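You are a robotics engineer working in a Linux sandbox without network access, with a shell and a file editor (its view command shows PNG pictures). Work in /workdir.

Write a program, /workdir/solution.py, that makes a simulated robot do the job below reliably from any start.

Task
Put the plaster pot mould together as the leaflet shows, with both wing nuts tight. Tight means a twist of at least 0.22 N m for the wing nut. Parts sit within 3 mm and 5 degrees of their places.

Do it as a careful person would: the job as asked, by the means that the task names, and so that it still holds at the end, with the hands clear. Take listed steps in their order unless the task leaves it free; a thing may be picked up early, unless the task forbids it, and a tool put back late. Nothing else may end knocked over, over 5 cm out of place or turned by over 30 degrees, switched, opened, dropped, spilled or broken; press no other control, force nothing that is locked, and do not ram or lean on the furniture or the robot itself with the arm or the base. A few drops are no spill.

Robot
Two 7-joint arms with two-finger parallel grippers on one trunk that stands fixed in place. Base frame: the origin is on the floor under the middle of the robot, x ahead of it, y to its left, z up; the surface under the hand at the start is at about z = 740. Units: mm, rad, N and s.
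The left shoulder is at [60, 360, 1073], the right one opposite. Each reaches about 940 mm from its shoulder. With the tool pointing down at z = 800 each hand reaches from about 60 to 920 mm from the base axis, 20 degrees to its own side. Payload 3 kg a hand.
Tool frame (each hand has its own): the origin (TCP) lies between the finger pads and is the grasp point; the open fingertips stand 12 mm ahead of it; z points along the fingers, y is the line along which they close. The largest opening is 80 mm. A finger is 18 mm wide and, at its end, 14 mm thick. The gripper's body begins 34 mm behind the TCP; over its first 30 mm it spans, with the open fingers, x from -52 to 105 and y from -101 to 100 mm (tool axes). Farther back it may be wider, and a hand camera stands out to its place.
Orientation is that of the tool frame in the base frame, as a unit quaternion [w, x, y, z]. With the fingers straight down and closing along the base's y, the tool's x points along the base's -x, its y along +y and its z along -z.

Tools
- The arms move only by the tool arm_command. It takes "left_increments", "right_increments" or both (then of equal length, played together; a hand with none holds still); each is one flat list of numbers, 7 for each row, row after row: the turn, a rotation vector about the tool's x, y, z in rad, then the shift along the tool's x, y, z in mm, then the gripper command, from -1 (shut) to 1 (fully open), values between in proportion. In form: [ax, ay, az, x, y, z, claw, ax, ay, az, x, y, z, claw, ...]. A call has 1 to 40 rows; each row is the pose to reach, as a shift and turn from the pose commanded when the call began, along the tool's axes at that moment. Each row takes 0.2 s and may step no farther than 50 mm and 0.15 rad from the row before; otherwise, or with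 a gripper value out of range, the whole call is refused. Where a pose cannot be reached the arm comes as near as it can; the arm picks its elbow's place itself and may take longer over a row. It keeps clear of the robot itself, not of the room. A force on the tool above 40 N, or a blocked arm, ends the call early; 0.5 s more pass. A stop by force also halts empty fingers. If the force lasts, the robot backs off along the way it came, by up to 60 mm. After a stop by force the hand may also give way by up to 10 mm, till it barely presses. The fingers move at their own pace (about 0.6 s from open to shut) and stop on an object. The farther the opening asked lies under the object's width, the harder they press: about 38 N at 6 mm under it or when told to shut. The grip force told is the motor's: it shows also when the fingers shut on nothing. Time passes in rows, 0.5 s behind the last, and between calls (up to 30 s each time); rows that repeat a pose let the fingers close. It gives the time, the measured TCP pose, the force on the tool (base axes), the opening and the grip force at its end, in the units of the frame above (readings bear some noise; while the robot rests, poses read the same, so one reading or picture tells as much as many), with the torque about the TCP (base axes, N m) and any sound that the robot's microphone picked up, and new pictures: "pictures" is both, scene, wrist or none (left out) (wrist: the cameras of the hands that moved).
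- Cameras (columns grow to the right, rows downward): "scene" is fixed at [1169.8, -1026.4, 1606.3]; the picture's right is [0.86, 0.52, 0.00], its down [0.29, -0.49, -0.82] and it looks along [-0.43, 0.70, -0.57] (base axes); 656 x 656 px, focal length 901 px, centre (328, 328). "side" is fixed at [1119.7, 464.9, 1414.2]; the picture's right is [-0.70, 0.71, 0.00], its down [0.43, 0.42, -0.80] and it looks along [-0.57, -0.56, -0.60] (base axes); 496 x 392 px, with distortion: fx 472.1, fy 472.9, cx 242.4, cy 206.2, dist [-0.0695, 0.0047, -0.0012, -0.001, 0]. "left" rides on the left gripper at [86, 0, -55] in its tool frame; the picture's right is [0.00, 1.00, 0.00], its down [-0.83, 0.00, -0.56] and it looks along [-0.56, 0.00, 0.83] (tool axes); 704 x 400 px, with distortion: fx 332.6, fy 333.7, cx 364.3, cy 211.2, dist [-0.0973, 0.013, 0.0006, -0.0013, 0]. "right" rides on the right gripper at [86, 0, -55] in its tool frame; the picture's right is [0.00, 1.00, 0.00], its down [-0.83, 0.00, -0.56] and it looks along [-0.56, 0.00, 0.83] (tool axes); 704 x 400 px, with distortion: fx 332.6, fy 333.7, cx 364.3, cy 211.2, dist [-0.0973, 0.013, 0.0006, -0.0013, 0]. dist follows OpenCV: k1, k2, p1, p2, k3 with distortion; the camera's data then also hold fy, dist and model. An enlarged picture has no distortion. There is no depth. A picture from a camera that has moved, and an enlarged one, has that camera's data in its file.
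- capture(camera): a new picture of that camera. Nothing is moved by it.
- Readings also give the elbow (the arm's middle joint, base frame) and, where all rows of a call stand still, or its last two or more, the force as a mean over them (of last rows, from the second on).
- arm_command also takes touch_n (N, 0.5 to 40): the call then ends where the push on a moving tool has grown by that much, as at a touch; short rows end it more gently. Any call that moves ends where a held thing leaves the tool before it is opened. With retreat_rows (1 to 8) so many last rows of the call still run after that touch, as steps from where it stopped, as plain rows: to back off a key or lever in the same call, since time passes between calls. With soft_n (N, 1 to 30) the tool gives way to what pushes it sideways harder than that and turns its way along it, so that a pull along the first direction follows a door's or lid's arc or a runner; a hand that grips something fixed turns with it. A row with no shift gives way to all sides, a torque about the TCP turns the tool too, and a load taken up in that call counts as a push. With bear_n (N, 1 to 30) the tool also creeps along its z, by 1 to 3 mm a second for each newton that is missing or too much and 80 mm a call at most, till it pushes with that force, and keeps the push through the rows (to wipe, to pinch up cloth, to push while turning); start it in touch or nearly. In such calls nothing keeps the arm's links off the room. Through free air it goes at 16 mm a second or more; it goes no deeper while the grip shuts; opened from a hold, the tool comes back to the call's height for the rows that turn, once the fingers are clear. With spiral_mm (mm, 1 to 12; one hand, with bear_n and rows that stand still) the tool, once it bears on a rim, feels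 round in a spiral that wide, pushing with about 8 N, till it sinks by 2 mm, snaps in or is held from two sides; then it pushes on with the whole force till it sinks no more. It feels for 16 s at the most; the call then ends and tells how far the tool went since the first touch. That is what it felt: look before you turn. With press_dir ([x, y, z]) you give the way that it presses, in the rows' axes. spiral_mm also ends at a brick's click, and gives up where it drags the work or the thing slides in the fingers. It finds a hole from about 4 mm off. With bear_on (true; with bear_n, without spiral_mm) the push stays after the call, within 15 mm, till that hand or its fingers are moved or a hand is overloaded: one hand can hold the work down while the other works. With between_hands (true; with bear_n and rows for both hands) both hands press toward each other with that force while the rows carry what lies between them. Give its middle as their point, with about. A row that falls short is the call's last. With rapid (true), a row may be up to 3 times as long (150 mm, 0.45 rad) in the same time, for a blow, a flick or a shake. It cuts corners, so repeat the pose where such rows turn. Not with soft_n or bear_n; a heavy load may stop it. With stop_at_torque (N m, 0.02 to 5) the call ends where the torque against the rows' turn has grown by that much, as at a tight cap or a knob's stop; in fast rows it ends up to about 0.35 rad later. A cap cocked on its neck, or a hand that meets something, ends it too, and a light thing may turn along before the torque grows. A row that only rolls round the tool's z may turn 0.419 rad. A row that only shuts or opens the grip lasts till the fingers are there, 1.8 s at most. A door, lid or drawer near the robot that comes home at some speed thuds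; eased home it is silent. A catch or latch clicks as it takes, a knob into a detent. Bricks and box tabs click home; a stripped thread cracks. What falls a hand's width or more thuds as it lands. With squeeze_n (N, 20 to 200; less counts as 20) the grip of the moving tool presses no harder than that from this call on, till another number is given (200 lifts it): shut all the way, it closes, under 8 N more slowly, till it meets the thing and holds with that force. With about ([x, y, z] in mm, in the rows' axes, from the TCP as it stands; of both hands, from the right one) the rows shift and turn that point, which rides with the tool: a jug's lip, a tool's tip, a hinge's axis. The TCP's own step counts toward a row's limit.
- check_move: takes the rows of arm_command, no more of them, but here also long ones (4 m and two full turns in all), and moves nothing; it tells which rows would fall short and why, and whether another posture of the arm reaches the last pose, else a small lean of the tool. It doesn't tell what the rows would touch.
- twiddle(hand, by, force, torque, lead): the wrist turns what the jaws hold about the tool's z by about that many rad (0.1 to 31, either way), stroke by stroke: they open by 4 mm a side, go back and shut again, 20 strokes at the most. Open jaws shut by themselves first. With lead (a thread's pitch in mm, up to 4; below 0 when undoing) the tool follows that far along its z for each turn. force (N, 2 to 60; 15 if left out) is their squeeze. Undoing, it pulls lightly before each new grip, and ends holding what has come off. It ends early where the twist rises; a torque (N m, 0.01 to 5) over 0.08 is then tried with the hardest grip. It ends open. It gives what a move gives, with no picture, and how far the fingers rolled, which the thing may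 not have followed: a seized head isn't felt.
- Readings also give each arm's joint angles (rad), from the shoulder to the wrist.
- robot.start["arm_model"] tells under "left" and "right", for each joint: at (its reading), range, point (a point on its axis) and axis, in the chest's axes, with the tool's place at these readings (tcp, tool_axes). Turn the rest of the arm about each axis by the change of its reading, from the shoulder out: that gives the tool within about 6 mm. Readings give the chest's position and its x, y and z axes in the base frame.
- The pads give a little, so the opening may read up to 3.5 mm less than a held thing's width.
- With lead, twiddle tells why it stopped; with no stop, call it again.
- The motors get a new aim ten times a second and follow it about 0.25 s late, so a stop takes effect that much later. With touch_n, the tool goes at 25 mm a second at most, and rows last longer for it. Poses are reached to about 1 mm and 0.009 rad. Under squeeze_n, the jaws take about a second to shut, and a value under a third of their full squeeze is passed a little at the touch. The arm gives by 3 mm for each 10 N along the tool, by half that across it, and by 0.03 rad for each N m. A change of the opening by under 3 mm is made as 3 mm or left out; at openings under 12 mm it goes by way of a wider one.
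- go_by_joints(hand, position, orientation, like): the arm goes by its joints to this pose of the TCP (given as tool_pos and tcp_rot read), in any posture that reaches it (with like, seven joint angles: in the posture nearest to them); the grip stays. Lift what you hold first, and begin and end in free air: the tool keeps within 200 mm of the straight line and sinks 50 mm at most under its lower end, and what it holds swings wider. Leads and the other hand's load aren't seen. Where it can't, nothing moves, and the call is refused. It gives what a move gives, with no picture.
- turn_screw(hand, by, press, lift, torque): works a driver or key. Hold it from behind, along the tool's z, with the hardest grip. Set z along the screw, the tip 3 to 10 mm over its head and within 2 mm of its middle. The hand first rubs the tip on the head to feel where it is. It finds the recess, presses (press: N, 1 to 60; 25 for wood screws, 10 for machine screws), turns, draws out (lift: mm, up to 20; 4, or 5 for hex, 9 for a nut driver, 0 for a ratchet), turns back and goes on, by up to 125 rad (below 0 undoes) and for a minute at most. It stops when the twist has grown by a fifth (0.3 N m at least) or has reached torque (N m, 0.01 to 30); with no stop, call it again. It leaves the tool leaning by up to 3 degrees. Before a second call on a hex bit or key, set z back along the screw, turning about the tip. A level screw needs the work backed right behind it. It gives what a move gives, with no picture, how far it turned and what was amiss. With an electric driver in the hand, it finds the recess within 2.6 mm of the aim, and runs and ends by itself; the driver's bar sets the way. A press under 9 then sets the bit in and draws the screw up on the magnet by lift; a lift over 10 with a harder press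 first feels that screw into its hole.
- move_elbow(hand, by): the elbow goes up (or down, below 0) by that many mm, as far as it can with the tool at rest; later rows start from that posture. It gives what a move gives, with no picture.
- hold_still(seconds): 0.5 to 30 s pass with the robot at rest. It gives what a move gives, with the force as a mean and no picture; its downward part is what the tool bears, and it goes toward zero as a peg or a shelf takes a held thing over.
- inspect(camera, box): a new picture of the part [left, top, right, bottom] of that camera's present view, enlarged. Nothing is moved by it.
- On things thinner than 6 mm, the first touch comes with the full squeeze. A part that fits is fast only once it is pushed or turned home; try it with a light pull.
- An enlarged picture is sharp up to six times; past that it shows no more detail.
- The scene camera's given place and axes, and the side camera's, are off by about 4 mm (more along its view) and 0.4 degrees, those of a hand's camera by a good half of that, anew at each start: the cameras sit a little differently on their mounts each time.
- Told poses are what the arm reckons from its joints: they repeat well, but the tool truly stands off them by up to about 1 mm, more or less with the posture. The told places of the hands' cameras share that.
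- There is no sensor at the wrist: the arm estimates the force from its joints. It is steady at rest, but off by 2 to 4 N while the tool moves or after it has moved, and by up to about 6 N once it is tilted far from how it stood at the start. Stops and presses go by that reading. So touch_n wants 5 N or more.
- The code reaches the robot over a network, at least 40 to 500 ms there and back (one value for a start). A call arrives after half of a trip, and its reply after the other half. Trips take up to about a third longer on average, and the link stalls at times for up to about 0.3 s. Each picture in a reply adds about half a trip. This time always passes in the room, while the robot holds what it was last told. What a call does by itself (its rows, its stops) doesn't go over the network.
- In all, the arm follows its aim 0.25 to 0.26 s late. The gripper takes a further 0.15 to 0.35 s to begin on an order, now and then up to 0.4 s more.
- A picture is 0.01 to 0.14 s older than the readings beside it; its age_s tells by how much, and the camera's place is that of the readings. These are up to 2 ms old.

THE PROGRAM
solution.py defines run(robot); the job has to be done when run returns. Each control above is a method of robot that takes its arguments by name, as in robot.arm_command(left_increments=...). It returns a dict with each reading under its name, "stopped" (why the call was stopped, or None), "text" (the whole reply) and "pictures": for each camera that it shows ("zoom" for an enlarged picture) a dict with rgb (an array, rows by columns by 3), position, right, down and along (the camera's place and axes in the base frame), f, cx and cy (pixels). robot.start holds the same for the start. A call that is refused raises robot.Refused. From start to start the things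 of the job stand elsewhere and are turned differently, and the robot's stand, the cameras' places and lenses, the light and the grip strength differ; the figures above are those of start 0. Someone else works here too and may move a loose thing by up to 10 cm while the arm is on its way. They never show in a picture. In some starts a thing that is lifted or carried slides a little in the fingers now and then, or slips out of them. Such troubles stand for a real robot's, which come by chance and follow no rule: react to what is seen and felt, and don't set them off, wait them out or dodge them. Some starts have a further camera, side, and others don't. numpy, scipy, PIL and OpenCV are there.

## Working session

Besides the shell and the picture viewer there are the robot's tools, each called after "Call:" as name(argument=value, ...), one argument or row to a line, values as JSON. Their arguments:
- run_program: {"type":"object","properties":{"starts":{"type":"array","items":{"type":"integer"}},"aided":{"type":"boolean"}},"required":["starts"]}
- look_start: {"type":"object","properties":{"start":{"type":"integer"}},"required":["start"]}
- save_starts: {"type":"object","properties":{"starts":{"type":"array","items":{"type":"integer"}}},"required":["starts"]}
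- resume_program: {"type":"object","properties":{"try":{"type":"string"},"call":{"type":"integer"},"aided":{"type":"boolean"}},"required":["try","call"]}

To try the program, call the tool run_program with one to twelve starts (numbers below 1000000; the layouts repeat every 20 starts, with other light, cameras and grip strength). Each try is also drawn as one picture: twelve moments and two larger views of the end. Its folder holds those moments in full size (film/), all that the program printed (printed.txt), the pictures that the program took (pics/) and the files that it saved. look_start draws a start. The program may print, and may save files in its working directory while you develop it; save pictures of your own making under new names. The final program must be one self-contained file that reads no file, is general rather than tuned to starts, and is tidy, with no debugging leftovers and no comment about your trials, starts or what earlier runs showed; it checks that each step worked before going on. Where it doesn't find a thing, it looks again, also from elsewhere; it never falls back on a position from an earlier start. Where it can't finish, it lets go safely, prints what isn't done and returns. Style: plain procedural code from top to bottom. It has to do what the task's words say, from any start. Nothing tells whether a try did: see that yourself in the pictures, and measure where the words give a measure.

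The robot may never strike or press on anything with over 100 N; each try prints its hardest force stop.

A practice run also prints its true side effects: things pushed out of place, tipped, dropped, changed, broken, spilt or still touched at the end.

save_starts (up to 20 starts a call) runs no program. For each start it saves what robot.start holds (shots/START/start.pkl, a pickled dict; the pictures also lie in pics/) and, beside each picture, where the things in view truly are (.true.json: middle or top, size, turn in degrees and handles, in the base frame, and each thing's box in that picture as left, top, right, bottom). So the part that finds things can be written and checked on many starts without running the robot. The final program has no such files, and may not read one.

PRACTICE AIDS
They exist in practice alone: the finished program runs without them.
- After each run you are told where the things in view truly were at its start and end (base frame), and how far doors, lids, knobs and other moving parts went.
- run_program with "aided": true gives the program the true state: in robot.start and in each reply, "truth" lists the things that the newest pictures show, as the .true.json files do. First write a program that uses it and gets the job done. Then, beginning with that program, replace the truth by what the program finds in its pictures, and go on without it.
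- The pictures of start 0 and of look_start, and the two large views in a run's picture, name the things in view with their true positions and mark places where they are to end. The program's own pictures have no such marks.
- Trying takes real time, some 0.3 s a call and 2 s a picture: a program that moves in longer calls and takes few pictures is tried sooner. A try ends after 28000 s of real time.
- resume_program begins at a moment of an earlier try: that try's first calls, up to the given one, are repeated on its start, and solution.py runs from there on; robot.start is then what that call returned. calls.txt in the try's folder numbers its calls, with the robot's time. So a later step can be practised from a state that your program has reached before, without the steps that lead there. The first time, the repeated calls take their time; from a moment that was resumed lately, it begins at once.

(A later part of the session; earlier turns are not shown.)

```bash
cd /workdir; cat src/58_handling.py; cat src/60_nuts.py
```

```text
# ---------------------------------------------------------------- taking and placing

# How each kind comes to its place: two offsets from it at which the hand looks, and one from which it feels its way.
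APPROACHES = {"foot": [(0, 0, 100), (0, 0, 14), (0, 0, 10)], "pin": [(0, 0, 85), (0, 0, 18), (0, 0, 14)],
              "side": [(0, 4, 75), (0, 4, 14), (0, 0.7, 7)], "plate": [(0, 60, 45), (0, 0, 30), (0, 0, 23)],
              "nut": [(0, 0, 35), (0, 0, 7), (0, 0, 4.2)]}


def way_out(tool):
    """The direction nearest to straight up in which the fingers slide off what is between them."""
    return unit(Z - tool[:3, 1] * tool[2, 1])


def widest_opening(hand, tool, width, thing):
    """The opening, as generous as the things around allow, with which to come down on a part."""
    maps = height_maps(without=thing)
    slacks = [slack for slack in (10, 7, 4.5) if width + 2 * slack <= 80]
    crowding = [crowding_of(hand, tool[None], np.array([width]), maps, slack)[0] for slack in slacks]
    return width + 2 * slacks[int(np.argmin(crowding)) if np.isfinite(crowding[-1]) else -1]


def draw_off(hand, opening):
    """Opens the fingers so far and draws them off what they held."""
    cell["load"] = None
    set_opening(hand, opening)
    glide(hand, shift(way_out(aim_of(hand)) * 30) @ aim_of(hand), step=8, rest=0)


def let_go(hand):
    draw_off(hand, widest_opening(hand, tool_pose(hand), cell["move"]["width"], cell["load"]))


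def take(part, move):
    """Grips a part as the move says and lifts it."""
    hand, width = move["hand"], move["width"]
    part["pose"] = min(likenesses(part["kind"], part["pose"]), key=lambda pose: angle_between(pose, move["start"]))
    tool = move["start"] @ move["grip"]
    grip, opening = inverse(part["pose"]) @ tool, widest_opening(hand, tool, width, part)
    travel(hand, shift(way_out(tool) * 45) @ tool, opening)
    view = take_view(hand, outline_of(part), margin=8)
    height = part["pose"][2, 3]
    if view and not refit(part, [view], 3, (1, 1, 0.3, 0.005, 0.005, 0.02)):
        raise Setback(f"the {part['kind']} is no longer where it was")
    tool = shift(Z * (height - part["pose"][2, 3])) @ part["pose"] @ grip
    settle_at(hand, shift(way_out(tool) * 30) @ tool)
    # The tip of a lying nut's wing rests on the ground, so the fingertips have to go right down to that.
    deeper = 3.5 * (width == WING_SPAN)
    short = press_to(hand, shift(-Z * deeper) @ tool, step=4) - deeper
    if short < 2.5:
        set_opening(hand, 0)
    note("gripped", hand=hand, short=short, width=width)
    if short >= 2.5 or abs(opening_of(hand) - width + 1.5) > 3.5:
        draw_off(hand, opening)
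        raise Setback(f"the fingers missed the {part['kind']}")
    cell.update(load=part, move=move, grasp=inverse(tool_pose(hand)) @ part["pose"])
    glide(hand, shift(Z * 20) @ aim_of(hand), step=7, rest=0)


def tool_for(pose):
    """Where the tool must be for the held part to have this pose."""
    return pose @ inverse(cell["grasp"])


def measure_load(hand, view):
    """Sees how the part lies in the hand, where it may have turned or slid. Tells whether the view shows it."""
    part, tool = cell["load"], tool_pose(hand)
    guesses = [tool @ shift(Z * slide) @ turn(Y * pivot) @ inverse(cell["move"]["grip"])
               for slide in (0, 5, 10) for pivot in (-0.25, 0, 0.25)]
    if part["kind"] == "nut":
        guesses += [part["pose"] @ turn(Z * k * 0.45) for k in BOTH]
    shown = refit(part, [view], 4, (2, 2, 2, 0.05, 0.05, 0.05), guesses)
    cell["grasp"] = inverse(tool) @ part["pose"]
    return shown


def set_down(hand, pose):
    """Stands the held part on the table in this pose."""
    travel(hand, tool_for(shift(Z * 25) @ pose))
    if measure_load(hand, take_view(hand, outline_of(cell["load"]), margin=12)):
        settle_at(hand, tool_for(shift(Z * 8) @ pose))
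    short = press_to(hand, tool_for(shift(-Z * 3) @ pose), force=6, step=2)
    note("down", cell["load"], hand=hand, short=short)
    let_go(hand)


def bring_over(hand, place, first=False):
    """Brings the held part over its place, high up at first and then close, and sees part and mould in one picture."""
    part = cell["load"]
    offset = APPROACHES[part["kind"]][0 if first else 1]
    (travel if first else settle_at)(hand, tool_for(cell["base"]["pose"] @ place @ shift(offset)))
    around = carry(cell["base"]["pose"] @ place, box((-25, 25), (-25, 25), (-8, 0)))
    view = take_view(hand, np.vstack([outline_of(part), around]), margin=10)
    if not measure_load(hand, view) and first:
        raise Setback(f"the {part['kind']} isn't to be seen in the fingers")
    if not refit_mould([view], 4 if first else 2) and first:
        raise Setback("the mould is no longer where it was")


def lower_into(hand, place):
    """Lowers the held part into its place till it touches. Gives how far above its place it then is."""
    part, pose = cell["load"], cell["base"]["pose"] @ place
    settle_at(hand, tool_for(pose @ shift(APPROACHES[part["kind"]][2])))
    press_to(hand, tool_for(shift(-Z * 2.5) @ pose), step=2.5)
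    note("touch", hand=hand, off=part["pose"][:3, 3] - pose[:3, 3])
    return part["pose"][2, 3] - pose[2, 3]


def seat(hand, place):
    """Puts the held part into its place on the base, feeling for the way in if it catches."""
    part = cell["load"]
    bring_over(hand, place, first=True)
    for attempt in range(3):
        bring_over(hand, place)
        high = lower_into(hand, place)
        if attempt and high > 1.7:
            before = tool_pose(hand)
            play(hand, [aim_of(hand)] * 2, bear_n=8, spiral_mm=3, press_dir=[float(n) for n in -before[2, :3]])
            high -= before[2, 3] - tool_pose(hand)[2, 3]
            note("spiral", hand=hand, high=high)
        if high < 1.7:
            return
        glide(hand, shift(Z * max(APPROACHES[part["kind"]][1][2] - high, 3)) @ aim_of(hand), step=5)
    raise Setback(f"the {part['kind']} doesn't go into its place")


def misplacement(part, place):
    """How far a part is from a place on the base, as a share of what is still right."""
    there = cell["base"]["pose"] @ place
    apart = np.linalg.norm(middle_of(part) - carry(there, MODELS[part["kind"]]["centre"]))
    turned = lean_of(part["pose"]) if part["kind"] == "pin" else angle_between(part["pose"], there)
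    return max(apart / 2.2, turned / 0.07)


def sits_right(part, place):
    """Looks whether a part that was let go sits in its place; if so, it belongs to the mould from now on."""
    views = views_of(part)
    shown = refit(part, views, 3, (2, 2, 2, 0.03, 0.03, 0.03))
    refit_mould(views)
    note("sits", part, off=(inverse(cell["base"]["pose"] @ place) @ part["pose"])[:3, 3], share=misplacement(part, place))
    if shown and misplacement(part, place) < 1:
        part.update(place=place, pose=cell["base"]["pose"] @ place)
    return "place" in part


# ---------------------------------------------------------------- the wing nuts

PITCH, THREAD_START, NUT_GRIP = 1.25, 7.5, 14.8

# The twist to tighten to, in N m; it is well over the 0.22 asked for, because the arm only estimates it.
FIRM = 0.38

# The fingers turn a nut by its wings without clamping it, so that the arm can't jolt the mould: the opening
# for that, the one that clears the wings, and how far the hand turns from square till the fingers meet the wings.
LOOSE_GRIP, WINGS_FREE, SLACK = 24.0, 56.0, 0.77


def height_of(nut):
    """How high a nut on its stud is above the plate."""
    return nut["place"][2, 3] - NUT_LEVEL


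def note_on_stud(nut, pose):
    """Takes a nut's height and turn from a pose, and the rest from its stud."""
    seen = inverse(cell["base"]["pose"]) @ pose
    nut["place"] = shift([np.sign(seen[0, 3]) * STUD_X, 0, seen[2, 3]]) @ turn(Z * yaw_of(seen))
    nut["pose"] = cell["base"]["pose"] @ nut["place"]


def found_on_stud(nut, views):
    """Fits a nut on its stud to views, if need be at any height and turn. Tells whether they show it there."""
    views, stud = [view for view in views if view], shift(-Z * height_of(nut)) @ nut["pose"]
    expected = [nut["pose"] @ turn(Z * lag) for lag in (0, -0.25, 0.25)]
    anyhow = [stud @ shift(Z * height) @ turn(Z * k * np.pi / 12) for height in (1, 4, 7, 10) for k in range(12)]
    fits = []
    for guesses in (expected, anyhow):
        fits += [fit(MODELS["nut"], guess, views, 2.5, spread=(0.3, 0.3, 2, 0.01, 0.01, 0.15)) for guess in guesses]
        pose, quality = max(fits, key=lambda result: result[1])
        if quality > 0.5:
            break
    note("nut", dict(nut, pose=pose), views, q=quality, n=len(fits), high=pose[2, 3] - stud[2, 3],
         off=pose[:2, 3] - nut["pose"][:2, 3], lag=wrapped(yaw_of(pose) - yaw_of(nut["pose"]), np.pi))
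    if quality < 0.4 or np.linalg.norm(pose[:2, 3] - stud[:2, 3]) > 2.5:
        return False
    note_on_stud(nut, pose)
    return True


def see_nut(hand, nut):
    """Measures the height and the turn of a nut on its stud, and where the mould now stands."""
    view = take_view(hand, carry(nut["pose"], box((-36, 36), (-36, 36), (-8, 22))))
    if not refit_mould([view], moves=[turn_about(nut["pose"][:3, 3], -Z * spin) for spin in (0.05, 0.1, 0.17, 0.25)]):
        raise Setback("the mould is no longer where it was")
    if not found_on_stud(nut, [view]):
        raise Setback("a wing nut isn't to be seen on its stud")
    # The mould follows the fingers, so they keep to one axis rather than to each new sighting.
    if "axis" not in nut or np.linalg.norm(nut["axis"] - nut["pose"][:2, 3]) > 2.5:
        nut["axis"] = nut["pose"][:2, 3].copy()


def room_to_turn(hand, tools):
    """About how far the wrist can turn a nut on from each of these tool poses."""
    return HANDED[hand] * rolls_for(hand, tools) + 2.5


def stroke_start(hand, nut):
    """The tool pose across the nut's boss, a little short of its wings, from which the wrist has room for half a turn."""
    level = nut["pose"][2, 3] + NUT_GRIP - min(height_of(nut), 0)
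    tools = [shift([*nut.get("axis", nut["pose"][:2, 3]), level]) @ turn(Z * yaw) @ DOWN
             for yaw in yaw_of(nut["pose"]) - 0.25 + np.array([0, np.pi])]
    return tools[np.abs(room_to_turn(hand, tools) - 3.8).argmin()]


def regrip(hand, nut):
    """Opens the fingers clear of a nut's wings, turns back round it and closes them loosely round its boss."""
    start = stroke_start(hand, nut)
    back = np.subtract(*room_to_turn(hand, [aim_of(hand), start]))
    way = [aim_of(hand)] * 2 + [*straight(aim_of(hand), start @ turn(-Z * back)), *rolled(start @ turn(-Z * back), back), start]
    if play(hand, way + [start] * 2, [WINGS_FREE] * len(way) + [LOOSE_GRIP] * 2) or opening_of(hand) > LOOSE_GRIP + 3:
        note("regrip", hand=hand)
        raise Setback("the fingers missed the wing nut")


def slack_of(hand, nut):
    """How far the hand can still turn before its fingers meet the nut's wings."""
    return SLACK + wrapped(yaw_of(tool_pose(hand) @ DOWN) - yaw_of(nut["pose"]), np.pi)


def push_wings(hand, nut, angle, step=0.4, **options):
    """Turns a nut on by its wings, by so much at most. Gives the reason for a stop, if there was one."""
    start, slack = tool_pose(hand), max(slack_of(hand, nut), 0)
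    angle = min(angle + slack, room_to_turn(hand, [start])[0])
    poses = rolled(aim_of(hand), angle, step)
    stopped = play(hand, poses, **options)
    turned = max(angle / 2 + wrapped(yaw_of(start @ DOWN) - yaw_of(tool_pose(hand) @ DOWN) - angle / 2) - slack, 0)
    note_on_stud(nut, shift(-Z * PITCH * turned / (2 * np.pi)) @ nut["pose"] @ turn(-Z * turned))
    note("stroke", hand=hand, turned=turned, high=height_of(nut), s=stopped and stopped[-40:], e=tool_pose(hand)[:2, 3] - nut["axis"])
    return stopped


def start_thread(hand, place):
    """Lets the held nut slide onto the tip of a stud between loose fingers, and gives it its first turn."""
    nut, spins = cell["load"], spins_of(place, 24)
    place = spins[np.abs(room_to_turn(hand, [tool_for(cell["base"]["pose"] @ spin) for spin in spins]) - 4.7).argmin()]
    bring_over(hand, place, first=True)
    for _ in range(3):
        bring_over(hand, place)
        if np.linalg.norm((nut["pose"] - cell["base"]["pose"] @ place)[:2, 3]) < 0.8:
            break
    settle_at(hand, tool_for(cell["base"]["pose"] @ place @ shift(APPROACHES["nut"][2])))
    note("drop", nut, hand=hand, off=(nut["pose"] - cell["base"]["pose"] @ place)[:3, 3])
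    cell["load"], nut["hand"] = None, hand
    set_opening(hand, LOOSE_GRIP)
    note_on_stud(nut, cell["base"]["pose"] @ place)
    nut["axis"] = nut["pose"][:2, 3].copy()
    push_wings(hand, nut, 4.0, 0.3)


def run_down(nut, leave=0.6):
    """Turns a nut down its stud till it is so high above the plate, and sees that it follows."""
    hand, stalls = nut["hand"], 0
    see_nut(hand, nut)
    while height_of(nut) > leave + 0.15:
        before = height_of(nut)
        for _ in range(1 if before > 6 else 3):
            left = (height_of(nut) - leave) / PITCH * 2 * np.pi
            if left > 0.5:
                regrip(hand, nut)
                if push_wings(hand, nut, min(left, np.pi)):
                    raise Setback("a wing nut jams on its stud")
        expected = height_of(nut)
        see_nut(hand, nut)
        stalls = stalls + 1 if height_of(nut) - expected > max(0.45, 0.6 * (before - expected)) else 0
        if stalls > 2:
            raise Setback("a wing nut doesn't run down its stud")


def reach_nut(nut):
    """Brings the open fingers down round a nut on its stud."""
    hand = nut["hand"]
    nut.pop("axis", None)
    travel(hand, shift(Z * 28) @ stroke_start(hand, nut), WINGS_FREE)
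    see_nut(hand, nut)
    settle_at(hand, shift(Z * 22) @ stroke_start(hand, nut))
    if press_to(hand, stroke_start(hand, nut), step=5) > 2.5:
        raise Setback("the fingers don't get round the wing nut")
    del nut["axis"]


def tighten(nut):
    """Turns a nut on till it resists firmly or even takes the mould along. Gives how far it turned on its stud."""
    hand, turned, free = nut["hand"], 0.0, False
    reach_nut(nut)
    try:
        see_nut(hand, nut)
        regrip(hand, nut)
        heading = yaw_of(cell["base"]["pose"])
        for _ in range(50):
            if room_to_turn(hand, [tool_pose(hand)])[0] < 0.4:
                regrip(hand, nut)
            before = yaw_of(nut["place"])
            push_wings(hand, nut, 0.25 if free else 0.1, 0.05, stop_at_torque=2 * FIRM)
            twist = call("hold_still", seconds=0.5)[hand + "_wrist_torque"][2]
            see_nut(hand, nut)
            gained = wrapped(before - yaw_of(nut["place"]), np.pi)
            turned, free = turned + gained, gained > 0.08 and twist < FIRM / 3
            spun = wrapped(heading - yaw_of(cell["base"]["pose"]))
            note("tighten", hand=hand, turned=turned, spun=spun)
            if twist > FIRM or spun > 0.045:
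                return turned
        raise Setback("a wing nut turns without getting tight")
    finally:
        draw_off(hand, WINGS_FREE)
```

```bash
cd /workdir; cat src/10_geometry.py src/15_models.py src/20_vision.py
```

```text
"""Puts the plaster pot mould together: foot piece, drain pins, side pieces, pouring plate, wing nuts.

Every thing is a model made of convex solids. The hand cameras find its pose by fitting the
model's edges to the pictures; the same models serve to plan grips and paths that touch nothing.
Lengths are in mm, angles in rad, and a pose is a 4 x 4 matrix.
"""
import cv2
import numpy as np
from scipy import ndimage
from scipy.spatial import ConvexHull
from scipy.spatial.transform import Rotation

# ---------------------------------------------------------------- poses

X, Y, Z = np.eye(3)


def turn(vector):
    """The pose that turns about a rotation vector."""
    pose = np.eye(4)
    pose[:3, :3] = cv2.Rodrigues(np.asarray(vector, float))[0]
    return pose


def shift(vector):
    """The pose that shifts by a vector."""
    pose = np.eye(4)
    pose[:3, 3] = vector
    return pose


def inverse(pose):
    back = np.eye(4)
    back[:3, :3] = pose[:3, :3].T
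    back[:3, 3] = -pose[:3, 3] @ pose[:3, :3]
    return back


def carry(pose, points):
    return np.asarray(points, float) @ pose[:3, :3].T + pose[:3, 3]


def rotation_of(pose):
    return Rotation.from_matrix(pose[:3, :3]).as_rotvec()


def angle_between(pose, other):
    return float(np.linalg.norm(rotation_of(inverse(pose) @ other)))


def turn_about(point, vector):
    return shift(point) @ turn(vector) @ shift(-np.asarray(point, float))


def unit(vectors):
    vectors = np.asarray(vectors, float)
    return vectors / (np.linalg.norm(vectors, axis=-1, keepdims=True) + 1e-12)


def turn_onto(start, goal):
    """The rotation vector of the least turn that takes one direction onto another."""
    axis = np.cross(unit(start), unit(goal))
    angle = np.arctan2(np.linalg.norm(axis), unit(start) @ unit(goal))
    if np.linalg.norm(axis) < 1e-9:
        axis = np.cross(start, X if abs(unit(start)[0]) < 0.9 else Y)
    return unit(axis) * angle


def lean_of(pose):
    """The angle between a pose's z axis and the vertical."""
    return float(np.arccos(np.clip(pose[2, 2], -1, 1)))


def yaw_of(poses):
    """How far poses are turned about the vertical, apart from their lean."""
    return np.arctan2(poses[..., 1, 0] - poses[..., 0, 1], poses[..., 0, 0] + poses[..., 1, 1])


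def wrapped(angle, period=2 * np.pi):
    return (angle + period / 2) % period - period / 2


def between(start, goal, share):
    step = inverse(start) @ goal
    return start @ shift(step[:3, 3] * share) @ turn(rotation_of(step) * share)


# ---------------------------------------------------------------- models


def box(xs, ys, zs):
    return np.array([(x, y, z) for x in xs for y in ys for z in zs], float)


def lathe(profile, x=0.0, y=0.0, sides=24):
    """The corners of a round solid about a vertical axis, from (radius, height) pairs."""
    angles = np.arange(sides) * 2 * np.pi / sides
    return np.array([(x + r * np.cos(a), y + r * np.sin(a), z) for r, z in profile for a in angles])


def slab(outline, half_thickness):
    """The corners of an (x, z) outline that is thickened along y."""
    return np.array([(x, y, z) for x, z in outline for y in (-half_thickness, half_thickness)], float)


def hull_edges(corners, spacing):
    """A convex solid's planes, and points on its edges with direction, length and both face normals."""
    hull = ConvexHull(corners)
    planes = np.unique(hull.equations.round(5) + 0.0, axis=0)
    rows = []
    for face, others in enumerate(hull.neighbors):
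        for other in others[others > face]:
            normals = hull.equations[[face, other], :3]
            if normals[0] @ normals[1] < 0.9999:
                a, b = corners[np.intersect1d(hull.simplices[face], hull.simplices[other])]
                length = np.linalg.norm(b - a)
                count = int(np.ceil(length / spacing))
                rows += [[*(a + (b - a) * (i + 0.5) / count), *unit(b - a), length / count, *normals.ravel()]
                         for i in range(count)]
    return planes, np.array(rows)


def face_points(corners, spacing):
    """Points all over the faces of a convex solid."""
    points = []
    for triangle in corners[ConvexHull(corners).simplices]:
        count = int(np.ptp(triangle, axis=0).max() / spacing) + 2
        u, v = np.triu_indices(count + 1)
        points.append(np.column_stack([u, v - u, count - v]) @ triangle / count)
    return np.vstack(points)


def make_model(solids, cuts=(), spacing=3.0):
    """The union of convex solids, less convex cuts, with sample points on its edges and its faces."""
    pieces = [hull_edges(corners, spacing) for corners in [*solids, *cuts]]
    model = {"planes": np.vstack([planes for planes, _ in pieces]), "solids": len(solids),
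             "first": np.cumsum([0] + [len(planes) for planes, _ in pieces[:-1]])}
    kept = []
    for index, (_, rows) in enumerate(pieces):
        crease = (rows[:, 7:10] * rows[:, 10:13]).sum(1) < 0.9
        sideways = np.cross(rows[:, 3:6], rows[:, 7:10])
        around = [distance_to(model, rows[:, :3] + 0.1 * (np.cos(a) * rows[:, 7:10] + np.sin(a) * sideways)) < 0
                  for a in np.arange(0.2, 6.3, np.pi / 4)]
        keep = np.any(around, 0) & ~np.all(around, 0) & (crease | (index < len(solids)))
        kept.append(np.column_stack([rows, crease, np.full(len(rows), index >= len(solids))])[keep])
    rows = np.vstack(kept)
    corners = np.vstack(solids)
    centre = (corners.min(0) + corners.max(0)) / 2
    skin = np.vstack([face_points(solid, spacing) for solid in solids])
    skin = skin[np.unique(np.floor(skin / max(spacing, 2.5)), axis=0, return_index=True)[1]]
    skin = np.vstack([corners, skin[distance_to(model, skin) > -0.5]]).astype(np.float32)
    model.update(points=rows[:, :3], tangents=rows[:, 3:6], lengths=rows[:, 6],
                 normals=rows[:, 7:13].reshape(-1, 2, 3), crease=rows[:, 13] > 0, cut=rows[:, 14] > 0,
                 corners=corners[ConvexHull(corners).vertices], centre=centre, skin=skin,
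                 low=corners.min(0), high=corners.max(0), pieces=solids, cuts=cuts,
                 radius=np.linalg.norm(corners - centre, axis=1).max())
    return model


def piece_distances(model, points):
    heights = points @ model["planes"][:, :3].T + model["planes"][:, 3]
    return np.maximum.reduceat(heights, model["first"], axis=1)


def distance_to(model, points):
    """How far at least each point lies outside the model; negative inside."""
    distance = piece_distances(model, points)
    outside = distance[:, :model["solids"]].min(1)
    if distance.shape[1] > model["solids"]:
        outside = np.maximum(outside, -distance[:, model["solids"]:].min(1))
    return outside


def spans_of(model, points, rays):
    """How far from their points rays enter and leave each piece of the model; all in the model's frame."""
    planes = model["planes"].astype(np.float32)
    speed = np.atleast_2d(rays).astype(np.float32) @ planes[:, :3].T
    speed[np.abs(speed) < 1e-6] = 1e-6
    meet = -(points.astype(np.float32) @ planes[:, :3].T + planes[:, 3]) / speed
    return (np.maximum.reduceat(np.where(speed < 0, meet, 0), model["first"], axis=1).clip(0),
            np.minimum.reduceat(np.where(speed > 0, meet, 1e4), model["first"], axis=1))


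def hidden_by(model, points, eye):
    """Which points the model hides from the eye; all in the model's frame."""
    enter, leave = spans_of(model, points, unit(eye - points))
    leave = np.minimum(leave, np.linalg.norm(eye - points, axis=1)[:, None])
    count = model["solids"]
    depth = (leave[:, :count] - enter[:, :count]).clip(0)
    hollow = (np.minimum(leave[:, :count, None], leave[:, None, count:])
              - np.maximum(enter[:, :count, None], enter[:, None, count:])).clip(0).sum(2)
    return (depth - hollow).max(1) > 0.3


def joined(parts):
    """One model of several that are fixed to one another, each given with its pose."""
    return make_model(*([carry(pose, corners) for model, pose in parts for corners in model[key]] for key in ("pieces", "cuts")))


def make_wire(lines):
    """A model that consists of straight edges alone, all of them taken as visible."""
    model = make_model([box((0, 1), (0, 1), (900, 901))])
    lines = np.array(lines, float)
    spans = np.repeat(lines[:, 1] - lines[:, 0], 12, axis=0)
    shares = np.tile((np.arange(12) + 0.5) / 12, len(lines))[:, None]
    every = np.ones(len(spans), bool)
    model.update(points=np.repeat(lines[:, 0], 12, axis=0) + spans * shares, tangents=unit(spans),
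                 lengths=np.linalg.norm(spans, axis=1) / 12, normals=np.zeros((len(spans), 2, 3)),
                 crease=every, cut=every, centre=np.zeros(3))
    return model


# ---------------------------------------------------------------- the things of the job

BOTH = (-1, 1)
BASE_TOP, FOOT_HEIGHT, SIDE_HEIGHT, PLATE_HEIGHT, BOARD_TOP = 20.0, 22.0, 46.0, 12.0, 9.0
STUD_X, STUD_TOP, CAVITY_X, PIN_NECK = 80.0, 108.0, 24.0, 11.7


def natch(x, y, z):
    return lathe([(5.65, z), (3.8, z + 5.5)], x, y, 16)


def half_cone(x):
    corners = lathe([(13.5, 0), (19, SIDE_HEIGHT)], x)
    return corners[corners[:, 1] > -1e-6]


WING = [(4.3, 1), (13.1, 5.6), (21.3, 14), (21, 19.8), (18.4, 22), (12, 20.8), (7.5, 12)]

# Each model stands upright on its origin, with its length along x. A side piece has its cavities toward -y.
MODELS = {
    "base": make_model(
        [box((-109.5, 109.5), (-69.7, 69.7), (2.5, BASE_TOP - 1))]
        + [lathe(profile, k * STUD_X, 0, sides) for k in BOTH for profile, sides in (
            ([(8, 18), (8, 25)], 6), ([(3.9, 18), (3.9, STUD_TOP - 2.5)], 16), ([(2.9, 100), (2.9, STUD_TOP)], 16))]
        + [lathe([(4.1, 18), (4.1, 26), (3.4, 27)], k * 46, 0, 16) for k in BOTH]),
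    "foot": make_model(
        [box((-58, 58), (-29, 29), (0, FOOT_HEIGHT))] + [natch(i * 49, k * 15.5, FOOT_HEIGHT) for i in BOTH for k in BOTH],
        [lathe(profile, k * CAVITY_X) for k in BOTH for profile in ([(4.3, 8), (4.3, 20.7)], [(4.3, 20.7), (5.5, 22)])]),
    "pin": make_model([lathe([(3.2, 0), (4, 1), (4, PIN_NECK)]), lathe([(6, PIN_NECK), (6, 29), (4.8, 30)])], spacing=1.0),
    "side": make_model([box((-58, 58), (0, 29), (0, SIDE_HEIGHT))] + [natch(k * 49, 15.5, SIDE_HEIGHT) for k in BOTH],
                       [half_cone(k * CAVITY_X) for k in BOTH]),
    "plate": make_model(
        [box((-96, 96), (-29, 29), (0, PLATE_HEIGHT))],
        [lathe([(16.5, 0), (16.5, 12)], k * CAVITY_X) for k in BOTH]
        + [lathe([(6, 0), (6, 12)], i * 49, k * 15.5, 16) for i in BOTH for k in BOTH]
        + [lathe(profile, k * STUD_X, 0, 16) for k in BOTH
           for profile in ([(4.75, 0), (4.75, 10.5)], [(4.75, 10.5), (6.25, 12)])]),
    "nut": make_model([lathe([(9.5, 0), (8, 12)])] + [slab([(k * x, z) for x, z in WING], 1.8) for k in BOTH],
                      [lathe([(4.35, 0), (4.35, 12)])], spacing=1.0),
    "block board": make_model([box((-100, 100), (-120, 120), (0, BOARD_TOP)), box((-47, 47), (-87, -65), (8, 23))],
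                              spacing=5.0),
    "rail board": make_model([box((-110, 110), (-120, 120), (0, BOARD_TOP))]
                             + [box((k * 55 - 6, k * 55 + 6), (40, 110), (8, 21)) for k in BOTH], spacing=5.0),
    "leaflet": make_model([np.array([(x, y, z) for x in (-210, 210) for y, z in ((-96.5, 0), (66, 265), (96.5, 0))])],
                          spacing=10.0),
}

# How many times in a full turn about its own z a thing looks the same.
SPINS = {"base": 2, "foot": 2, "pin": 24, "side": 1, "plate": 2, "nut": 2, "block board": 1, "rail board": 1, "leaflet": 1}

# The hand in its tool frame, and the finger on the +y side when the jaws are shut.
HAND = make_model([
    box((-20, 20), (-103, 101), (-112, -34)), box((-52, -30), (-15, 15), (-82, -46)),
    slab([(75, -65), (96, -50), (110, -72), (89, -85)], 15), slab([(28, -90), (31, -100), (84, -79), (78, -69)], 6),
    lathe([(46, -112), (46, -295)], sides=12), box((-30, 30), (-103, 90), (-153, -112))], spacing=7.0)
FINGER = make_model([
    slab([(k * x, z) for k in BOTH for x, z in ((8.8, -5), (8.8, 10), (6.8, 12.3))], 7.25) + [0, 7.25, 0],
    np.vstack([box((-9, 9), (8, 15), (-5,)), box((-10.5, 10.5), (17, 26), (-23,))]),
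    box((-10.5, 10.5), (12, 26), (-34, -23))], spacing=2.5)

# The edges of that finger that show clearly in its own hand's camera.
FINGER_EDGES = [((8, 1.5, 11.15), (8, 9, 11.35)), ((8, 10, 11.3), (8, 13.5, 11.3)), ((-8.7, 1, -4.45), (-8.7, 7, -4.65)),
                ((8.7, 9.45, -4), (8.7, 9.45, 9)), ((8.7, 14.3, -4), (8.7, 14.3, 8)), ((8, 8, -5), (-7, 8, -5)),
                ((8.7, 8.7, -4.75), (8.7, 15, -4.75))]


def fingers_at(tool, opening):
    return [(FINGER, tool @ side @ shift(Y * opening / 2)) for side in (np.eye(4), np.diag([-1.0, -1, 1, 1]))]


# The steps of the leaflet, each with its part's place on the base.
SIDE_LEVEL = BASE_TOP + FOOT_HEIGHT
PLATE_LEVEL = SIDE_LEVEL + SIDE_HEIGHT
NUT_LEVEL = PLATE_LEVEL + PLATE_HEIGHT
PLACES = {"foot": [shift(Z * BASE_TOP)],
          "pin": [shift([k * CAVITY_X, 0, SIDE_LEVEL - PIN_NECK]) for k in BOTH],
          "side": [shift(Z * SIDE_LEVEL) @ turn(Z * yaw) for yaw in (0, np.pi)],
          "plate": [shift(Z * PLATE_LEVEL)],
          "nut": [shift([k * STUD_X, 0, NUT_LEVEL]) for k in BOTH]}


# ---------------------------------------------------------------- fitting models to pictures


def make_view(picture, camera):
    """A picture without distortion, made ready for fitting; camera is its pose."""
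    smooth = cv2.GaussianBlur(picture["rgb"].astype(np.float32), (0, 0), 0.9)
    red, green, blue = cv2.split(np.log(smooth + 8))
    return {"rgb": picture["rgb"], "smooth": smooth, "tint": np.dstack([red - green, blue - green, green]),
            "camera": camera, "f": picture["f"], "middle": np.array([picture["cx"], picture["cy"]]) - 0.5,
            "size": np.array(smooth.shape[1::-1]), "blinds": []}


def pixels_of(view, points):
    local = carry(inverse(view["camera"]), points)
    return view["middle"] + view["f"] * local[..., :2] / np.maximum(local[..., 2:], 1.0)


def inside(view, pixels, margin=3):
    return ((pixels > margin) & (pixels < view["size"] - 1 - margin)).all(-1)


def point_under(view, pixels, height):
    """Where the rays through pixels meet a level plane."""
    flat = (np.asarray(pixels, float) - view["middle"]) / view["f"]
    rays = np.concatenate([flat, np.ones(flat.shape[:-1] + (1,))], -1) @ view["camera"][:3, :3].T
    eye = view["camera"][:3, 3]
    return eye + rays * (height - eye[2]) / np.minimum(rays[..., 2:], -1e-3)


def edges_in_view(model, pose, view, others=(), most=500):
    """The model's edge points that the view shows: points, pixels, normals in the picture, lengths in pixels."""
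    eye = view["camera"][:3, 3]
    local_eye = carry(inverse(pose), eye)
    facing = np.einsum("nij,nj->ni", model["normals"], local_eye - model["points"]) > 0
    chosen = np.flatnonzero(np.where(model["crease"], facing.any(1) | model["cut"], facing[:, 0] != facing[:, 1]))
    chosen = chosen[inside(view, pixels_of(view, carry(pose, model["points"][chosen])))]
    stride = max(1, len(chosen) // most)
    chosen = chosen[::stride]
    chosen = chosen[~hidden_by(model, model["points"][chosen], local_eye)]
    for other, other_pose in [*others, *view["blinds"]]:
        back = inverse(other_pose)
        chosen = chosen[~hidden_by(other, carry(back @ pose, model["points"][chosen]), carry(back, eye))]
    points = carry(pose, model["points"][chosen])
    pixels = pixels_of(view, points)
    along = (pixels_of(view, points + 0.1 * model["tangents"][chosen] @ pose[:3, :3].T) - pixels) * 10
    lengths = np.linalg.norm(along, axis=1) * model["lengths"][chosen] * stride
    return points, pixels, unit(along[:, ::-1] * [1, -1]), lengths


def edge_profiles(view, pixels, normals, reach):
    """The strength of edges that run along the model's, at whole pixels from -reach to reach across them."""
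    across = np.arange(-reach - 1, reach + 2)[None, :, None] * normals[:, None]
    along = normals[:, None, ::-1] * [1, -1]
    strips = []
    for step in (-2, 0, 2):
        grid = (pixels[:, None] + across + step * along).astype(np.float32)
        strips.append(cv2.remap(view["smooth"], grid, None, cv2.INTER_LINEAR, borderMode=cv2.BORDER_REPLICATE))
    mean = sum(strips) / 3
    rise = np.linalg.norm(mean[:, 2:] - mean[:, :-2], axis=2) / 2
    drift = np.linalg.norm(strips[2] - strips[0], axis=2)[:, 1:-1] / 4
    return rise, drift


def edge_peaks(view, pixels, normals, reach):
    """For each edge point the offsets of the picture's edges near it, and how credible each one is."""
    rise, drift = edge_profiles(view, pixels, normals, reach + 1)
    before, here, after = rise[:, :-2], rise[:, 1:-1], rise[:, 2:]
    peak = (here >= before) & (here > after)
    offsets = np.arange(-reach, reach + 1) + np.where(peak, (after - before) / (4 * here - 2 * before - 2 * after + 1e-6), 0)
    aligned = here ** 2 / (here ** 2 + 4 * drift[:, 1:-1] ** 2 + 1e-6)
    return offsets, peak * aligned * here ** 2 / (here ** 2 + 3.0 ** 2)


def fit(model, pose, views, reach, others=(), spread=(20, 20, 20, 0.5, 0.5, 0.5), prior=None):
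    """Moves a model till its edges lie on those of the views.

    reach is how many mm off the pose may be. spread tells how far the result may plausibly lie from
    the prior (the given pose if none), along and about the base axes. Gives the pose and its support.
    """
    prior = pose if prior is None else prior
    stiffness = np.diag(1 / np.square(spread))
    while True:
        centre = carry(pose, model["centre"])
        terms, widest = [], 0
        for view in views:
            points, pixels, normals, lengths = edges_in_view(model, pose, view, others)
            if len(points) < 4:
                continue
            local = carry(inverse(view["camera"]), points)
            scale = view["f"] / local[:, 2:]
            pull = np.column_stack([normals, -(normals * local[:, :2] / local[:, 2:]).sum(1)]) * scale
            pull = pull @ view["camera"][:3, :3].T
            width = float(np.clip(reach * np.median(scale), 3, 60))
            widest = max(widest, width)
            terms.append((np.hstack([pull, np.cross(points - centre, pull)]), np.minimum(lengths, 25) / 25, width,
                          *edge_peaks(view, pixels, normals, int(np.ceil(width)))))
        if not terms:
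            return pose, 0.0
        off = np.concatenate([centre - carry(prior, model["centre"]), rotation_of(pose @ inverse(prior))])
        step = np.zeros(6)
        for narrowing in (0.7, 0.6, 0.5, 0.4, 0.33):
            normal_matrix, right_side = stiffness.copy(), -stiffness @ off
            for jacobian, weights, width, offsets, credit in terms:
                sigma = width * narrowing
                likely = credit * np.exp(-0.5 * ((offsets - (jacobian @ step)[:, None]) / sigma) ** 2)
                best = np.arange(len(likely)), likely.argmax(1)
                weighted = jacobian.T * (weights * likely[best] / sigma ** 2)
                normal_matrix += weighted @ jacobian
                right_side += weighted @ offsets[best]
            step = np.linalg.solve(normal_matrix, right_side)
        pose = shift(step[:3]) @ turn_about(centre, step[3:]) @ pose
        if widest <= 3:
            return pose, support(model, pose, views, others)
        reach *= 0.55


def support(model, pose, views, others=()):
    """The share of the model's visible edges, 0 to 1, on which the views show an edge."""
    found = total = 0.0
    for view in views:
        _, pixels, normals, lengths = edges_in_view(model, pose, view, others)
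        if len(pixels):
            offsets, credit = edge_peaks(view, pixels, normals, 3)
            found += lengths @ (credit * np.exp(-0.5 * (offsets / 1.3) ** 2)).max(1)
            total += lengths.sum()
    return found / (total + 20)
```

```bash
cd /workdir; cat src/30_robot.py src/40_plan.py
```

```text
# ---------------------------------------------------------------- the robot

HANDS = ("left", "right")
DOWN = np.diag([-1.0, 1, -1, 1])
cell = {}


class Setback(Exception):
    """A step didn't go as planned; it can be tried again after a fresh look."""


class Unfinished(Exception):
    """The job can't be finished."""


def call(control, **arguments):
    """Runs one of the robot's controls and keeps its readings."""
    reply = getattr(cell["robot"], control)(**arguments)
    cell["readings"].update(reply)
    return reply


def tool_pose(hand):
    w, x, y, z = cell["readings"][hand + "_tcp_rot"]
    pose = shift(cell["readings"][hand + "_tool_pos"])
    pose[:3, :3] = Rotation.from_quat([x, y, z, w]).as_matrix()
    return pose


def opening_of(hand):
    return cell["readings"][hand + "_finger_gap"]


def force_on(hand):
    return np.array(cell["readings"][hand + "_wrist_force"])


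def aim_of(hand):
    """The pose that the arm is trying to hold; the tool comes to rest a few tenths of a millimetre off it."""
    return cell["aim"][hand]


def update_aim(hand, poses, stopped):
    """After a move through these poses, weighs where the tool was sent against where it is."""
    here, goal = tool_pose(hand), poses[-1]
    far, off = (np.linalg.norm(pose[:3, 3] - goal[:3, 3]) for pose in (aim_of(hand), here))
    steady = not stopped and far < 60 and (off < 1.5 or angle_between(aim_of(hand), goal) > 0.5)
    cell["aim"][hand] = between(goal, here, 0.35) if steady else here


def rows_through(hand, poses, openings):
    """The rows that lead from where the tool is through these poses."""
    steps = [inverse(aim_of(hand)) @ pose for pose in poses]
    return [float(n) for step, opening in zip(steps, openings)
            for n in (*rotation_of(step), *step[:3, 3], np.clip(opening / 40 - 1, -1, 1))]


def follow_load(hand):
    """Lets the part that a hand holds go where the hand is, as long as the fingers still feel it."""
    load = cell["load"]
    load["pose"] = tool_pose(hand) @ cell["grasp"]
    if opening_of(hand) < cell["move"]["width"] - 6:
        cell["load"] = None
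        load["pose"] = standing(load["kind"], 0 * X, [*middle_of(load)[:2], TABLE], 0)
        raise Setback(f"the {load['kind']} slipped out of the fingers")


def play(hand, poses, openings=None, **options):
    """Takes the tool through the poses, one to a row, with an opening for each or the grip left as it is.

    Gives the reason for a stop, if there was one.
    """
    openings = [cell["opening"][hand]] * len(poses) if openings is None else openings
    cell["opening"][hand] = openings[-1]
    for first in range(0, len(poses), 40):
        rows = rows_through(hand, poses[first:first + 40], openings[first:first + 40])
        stopped = call("arm_command", **{hand + "_increments": rows}, **options)["stopped"]
        update_aim(hand, poses[first:first + 40], stopped)
        if cell["load"]:
            follow_load(hand)
        if stopped:
            return stopped
    return None


def straight(start, goal, step=30.0, turn_step=0.12):
    """Poses on the straight way from start to goal, no farther apart than the steps."""
    change = inverse(start) @ goal
    count = int(np.ceil(max(np.linalg.norm(change[:3, 3]) / step, np.linalg.norm(rotation_of(change)) / turn_step, 1e-3)))
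    return [between(start, goal, (i + 1) / count) for i in range(count)]


def glide(hand, goal, step=30.0, rest=1, **options):
    return play(hand, straight(aim_of(hand), goal, step) + [goal] * rest, **options)


def rolled(start, angle, step=0.4):
    """Poses that turn the tool about its own z."""
    count = int(np.ceil(abs(angle) / step + 1e-6))
    return [start @ turn(Z * angle * (i + 1) / count) for i in range(count)]


def settle_at(hand, goal):
    """Goes to a pose close by and takes out what the arm is left off it."""
    for _ in range(3):
        if glide(hand, goal, step=12):
            raise Setback("the hand met something on its way")
        off = goal[:3, 3] - tool_pose(hand)[:3, 3]
        if np.linalg.norm(off * [1, 1, 0.3]) < 0.55 and angle_between(tool_pose(hand), goal) < 0.008:
            break


def press_to(hand, goal, force=7.0, step=3.0):
    """Moves gently till the goal or a touch. Gives how far short of the goal the tool is."""
    for _ in range(5):
        before = tool_pose(hand)
        stopped = glide(hand, goal, step, touch_n=force)
        if not stopped or np.linalg.norm(tool_pose(hand)[:3, 3] - before[:3, 3]) < 1.0:
            break
    return np.linalg.norm(tool_pose(hand)[:3, 3] - goal[:3, 3])


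def set_opening(hand, opening):
    play(hand, [aim_of(hand)] * 2, [opening] * 2)


def take_view(hand, points, margin=4.0):
    """An enlarged picture from the hand's camera that shows these points; None if they are out of its sight."""
    lens = cell["robot"].start["pictures"][hand]
    height, width = lens["rgb"].shape[:2]
    tool = tool_pose(hand)
    camera = tool @ cell["mount"][hand]
    local = carry(inverse(camera), points)
    local = local[local[:, 2] > 15]
    if not len(local):
        return None
    flat = np.clip(local[:, :2] / local[:, 2:], -1.3, 1.3)
    k1, k2 = lens.get("dist", (0, 0))[:2]
    square = (flat ** 2).sum(1, keepdims=True)
    pixels = [lens["cx"], lens["cy"]] + lens["f"] * flat * (1 + k1 * square + k2 * square ** 2)
    border = margin * lens["f"] / np.median(local[:, 2])
    low, high = np.maximum(pixels.min(0) - border, 0), np.minimum(pixels.max(0) + border, [width, height])
    if (high - low < 8).any():
        return None
    half = np.array([width, height]) / 2 * max(1 / 6, *((high - low) / [width, height]))
    middle = np.clip((low + high) / 2, half, [width, height] - half)
    reply = call("inspect", camera=hand, box=[float(n) for n in (*(middle - half), *(middle + half))])
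    view = make_view(reply["pictures"]["zoom"], camera)
    view.update(hand=hand, blinds=fingers_at(tool, opening_of(hand)))
    return view


def told_mount(hand):
    """The camera's pose in the tool frame as the robot tells it at the start."""
    lens = cell["robot"].start["pictures"][hand]
    camera = shift(lens["position"])
    camera[:3, :3] = Rotation.from_matrix(np.column_stack([lens["right"], lens["down"], lens["along"]])).as_matrix()
    return inverse(tool_pose(hand)) @ camera


def calibrate_camera(hand):
    """Finds how the camera really sits on the hand from where it sees the open fingers. Tells whether it could."""
    tool = tool_pose(hand)
    views = [take_view(hand, carry(tool, box((-9, 9), (k * 40, k * 55), (-5, 12))), margin=6) for k in BOTH]
    for view in views:
        view["camera"], view["blinds"] = cell["mount"][hand], []
    edges = make_wire([[(x, k * (opening_of(hand) / 2 + y), z) for x, y, z in line] for k in BOTH for line in FINGER_EDGES])
    spread = (2, 2, 2, 0.003, 0.003, 0.003)
    fits = [fit(edges, shift([x, y, z]), views, 2.0, spread=spread, prior=np.eye(4))
            for x in (-3, 0, 3) for y in (-1.5, 1.5) for z in (-3, 0, 3)]
    seen, quality = max(fits, key=lambda result: result[1])
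    if quality > 0.5:
        cell["mount"][hand] = inverse(seen) @ cell["mount"][hand]
    note("calibrate", q=quality)
    return quality > 0.5


# ---------------------------------------------------------------- planning grips

FINGER_TIP, WING_SPAN = 12.3, 42.6

# Where the fingers may hold each kind: the point between them, the line along which they close, the width there,
# how far the fingertips may reach past the point, and what speaks against the place.
HOLDS = {
    "foot": [((x, 0, 13), Y, 58, (4, 8), (x / 45) ** 2) for x in range(-45, 46, 15)]
            + [((k * 28, y, 11), Z, 22, (4, 8), 0.5) for k in BOTH for y in (-14, 0, 14)],
    "pin": [((0, 0, 21), Y, 12, (-1, 0, 3, 6), 0)],
    "side": [((0, 14.5, 34), Y, 29, (4, 8), 0)]
            + [((k * CAVITY_X, 21.75, 36), Y, 14.5, (4,), 1.5) for k in BOTH]
            + [((k * 49, 14.5, z), Y, 29, (4, 8), 2.0) for k in BOTH for z in (20, 32)]
            + [((k * 30, y, 23), Z, 46, (4, 8), 0.5) for k in BOTH for y in (12, 21)],
    "plate": [((x, 0, 6), Y, 58, (1, 3.8), (x / 25) ** 2) for x in range(-30, 31, 15)],
    "nut": [((0, 0, 5.5), Y, 19, (3.2,), 0), ((0, 0, 12.5), X, WING_SPAN, (-0.5, 1.5, 3.5, 5.5), 0.5),
            ((0, 0, 7.5), Z, 15, (-2, 1, 4), 3.0)],
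}

# The turns from upright in which a part may be stood on the table between two grips,
# and the leans from which it rocks back upright when it is let go.
STANDS = {"foot": [0 * X, Y * QUARTER], "pin": [0 * X, Y * QUARTER], "side": [0 * X, Y * QUARTER, -Y * QUARTER],
          "plate": [0 * X], "nut": [0 * X, X * 1.69]}
ROCKS = {"nut": [X * 0.3, Y * 0.3, X * 0.55, Y * 0.55]}
GOAL, START = -1, -2


def gap_between(model, points):
    near = points[((points > model["low"] - 3) & (points < model["high"] + 3)).all(1)]
    return distance_to(model, near).min(initial=3.0)


def grips_on(kind):
    """All tool poses, in a part's own frame, that hold it with the pads alone; with their widths and costs."""
    if kind not in cell["grips"]:
        model, grips = MODELS[kind], []
        for point, closing, width, bites, cost in HOLDS[kind]:
            for angle in np.arange(48) * np.pi / 24:
                along = turn(closing * angle)[:3, :3] @ (X if closing[2] else -Z)
                for way, bite in ((way, bite) for way in BOTH for bite in bites):
                    tool = shift(point - (FINGER_TIP - bite) * along)
                    tool[:3, :3] = np.column_stack([np.cross(way * closing, along), way * closing, along])
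                    fingers = np.vstack([finger_points(tool[None], width + gap)[0] for gap in (1, 9)])
                    if gap_between(model, fingers) > 0 and gap_between(model, carry(tool, HAND["skin"])) > 2.9:
                        grips.append((tool, width, cost + 0.2 * (max(bites) - bite)))
        cell["grips"][kind] = [np.array(column) for column in zip(*grips)]
    return cell["grips"][kind]


def spins_of(pose, count):
    return [pose @ turn(Z * 2 * np.pi * k / count) for k in range(count)]


def likenesses(kind, pose):
    """The poses in which a part can't be told from one in this pose."""
    if kind == "pin":
        level = np.arctan2(pose[2, 1], pose[2, 0])
        return spins_of(pose @ turn(Z * level), 24 if lean_of(pose) < 0.5 else 2)
    return spins_of(pose, 1 if kind == "side" else 2)


def standing(kind, turned, place, yaw):
    """The pose of a part that is turned from upright and stands with its middle over a place."""
    pose = turn(Z * yaw) @ turn(turned) @ shift(-MODELS[kind]["centre"])
    return shift(place - Z * carry(pose, MODELS[kind]["corners"])[:, 2].min()) @ pose


def levelled(kind, pose):
    """The nearest pose with the same middle in which a part could rest on level ground."""
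    rests = [turn(rest) for rest in RESTS.get(kind, [0 * X])]
    turns = [turn_onto(like[:3, :3] @ rest[2, :3], Z) for like in likenesses(kind, pose) for rest in rests]
    return turn_about(carry(pose, MODELS[kind]["centre"]), min(turns, key=np.linalg.norm)) @ pose


def free_places(thing, maps):
    """Level places on the table or a board with room for a part and the hand round it, well spread out."""
    kernel = np.ones((2 * int(MODELS[thing["kind"]]["radius"]) + 25,) * 2, np.uint8)
    highest, lowest = cv2.dilate(maps[0], kernel), cv2.erode(maps[0], kernel)
    room = ndimage.distance_transform_edt(maps[0] < TABLE + BOARD_TOP + 5)
    spots = np.mgrid[450:801:10, -420:421:10].reshape(2, -1).T
    cells = cells_under(spots)
    level = (highest[cells] - lowest[cells] < 1.5) & (highest[cells] < TABLE + BOARD_TOP + 3)
    worth = room[cells].clip(0, 110) - 0.25 * np.linalg.norm(spots - (middle_of(thing)[:2] + [600, 0]) / 2, axis=1)
    places = []
    for spot in np.column_stack([spots, maps[0][cells]])[level][np.argsort(-worth[level])]:
        if len(places) < 8 and all(np.linalg.norm(spot - place) > 90 for place in places):
            places.append(spot)
    return places


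def stations_of(thing, goals, maps):
    """The poses in which a part may be taken up, let go on its way, and left for good.

    Each comes with what speaks against it, and with START, GOAL or the number of the pose that the part settles in.
    """
    kind = thing["kind"]
    stations = [(start, 12 * angle_between(pose, start), START)
                for pose in likenesses(kind, thing["pose"]) for start in (pose, levelled(kind, pose))]
    for place in free_places(thing, maps):
        for yaw in np.arange(12) * np.pi / 6:
            upright = len(stations)
            for k, turned in enumerate(STANDS[kind] + ROCKS.get(kind, [])):
                stations.append((standing(kind, turned, place, yaw), 3.5 + 0.7 * k, upright + k * (k < len(STANDS[kind]))))
    return [np.array(column) for column in zip(*stations, *((goal, 0, GOAL) for goal in goals))]


def cheapest_way(costs, settled):
    """Up to three moves, each as hand, station, next station and grip, that take a part to a goal at least cost."""
    onward, stages, way = np.full(len(settled), np.inf), [], []
    for _ in range(3):
        leaving = costs + np.select([settled == START, settled == GOAL], [np.inf, 0], onward[settled])[:, None]
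        taking = costs + leaving.min(1, keepdims=True)
        onward = taking.min((0, 2))
        stages.append((taking, leaving))
    station = np.where(settled == START, onward, np.inf).argmin()
    while station != GOAL and np.isfinite(onward[station]):
        taking, leaving = stages.pop()
        side, grip = np.unravel_index(taking[:, station].argmin(), taking[:, station].shape)
        way.append((side, station, leaving[side, :, grip].argmin(), grip))
        station = settled[way[-1][2]]
    return way


def sight_blocked(hand, tools, point, maps):
    """For each tool pose whether something stands between the hand's camera and a point."""
    rays = np.linspace((tools @ cell["mount"][hand])[:, :3, 3], point, 50, axis=1)[:, :40]
    return gaps_under(rays, maps, (4,))[0] < 0


def plan_move(thing, goals):
    """The best move that takes a part to one of its goals, or on toward them; None if there is none."""
    maps = height_maps(without=thing)
    grips, widths, grip_costs = grips_on(thing["kind"])
    poses, drawbacks, settled = stations_of(thing, goals, maps)
    tools = poses[:, None] @ grips
    costs = np.array([effort_of(hand, tools.reshape(-1, 4, 4)).reshape(len(poses), -1) + 0.4 * (hand != cell["busy"])
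                      for hand in HANDS]) + drawbacks[:, None] + grip_costs / 2
    if thing["kind"] == "nut":
        costs[:, -len(goals):, (grips[:, 2, 2] > -0.999) | (widths > 20)] = np.inf
    checked = set()
    while way := cheapest_way(costs, settled):
        unchecked = {(move[0], station) for move in way for station in move[1:3]} - checked
        checked |= unchecked
        for side, station in unchecked:
            some = np.flatnonzero(np.isfinite(costs[side, station]))
            costs[side, station, some] += crowding_of(HANDS[side], tools[station, some], widths[some], maps)
            if thing["kind"] == "pin":
                costs[side, station, some] += 2 * sight_blocked(HANDS[side], tools[station, some], poses[station, :3, 3] + 15 * Z, maps)
        if not unchecked:
            side, start, end, grip = way[0]
            if not within_reach(HANDS[side], tools[[start], grip]):
                costs[side, start, grip] = np.inf
            elif not within_reach(HANDS[side], tools[[start, end], grip]):
                costs[side, end, grip] = np.inf
            else:
                return {"hand": HANDS[side], "start": poses[start], "end": poses[end], "grip": grips[grip],
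                        "width": widths[grip], "final": len(way) == 1}
    return None
```

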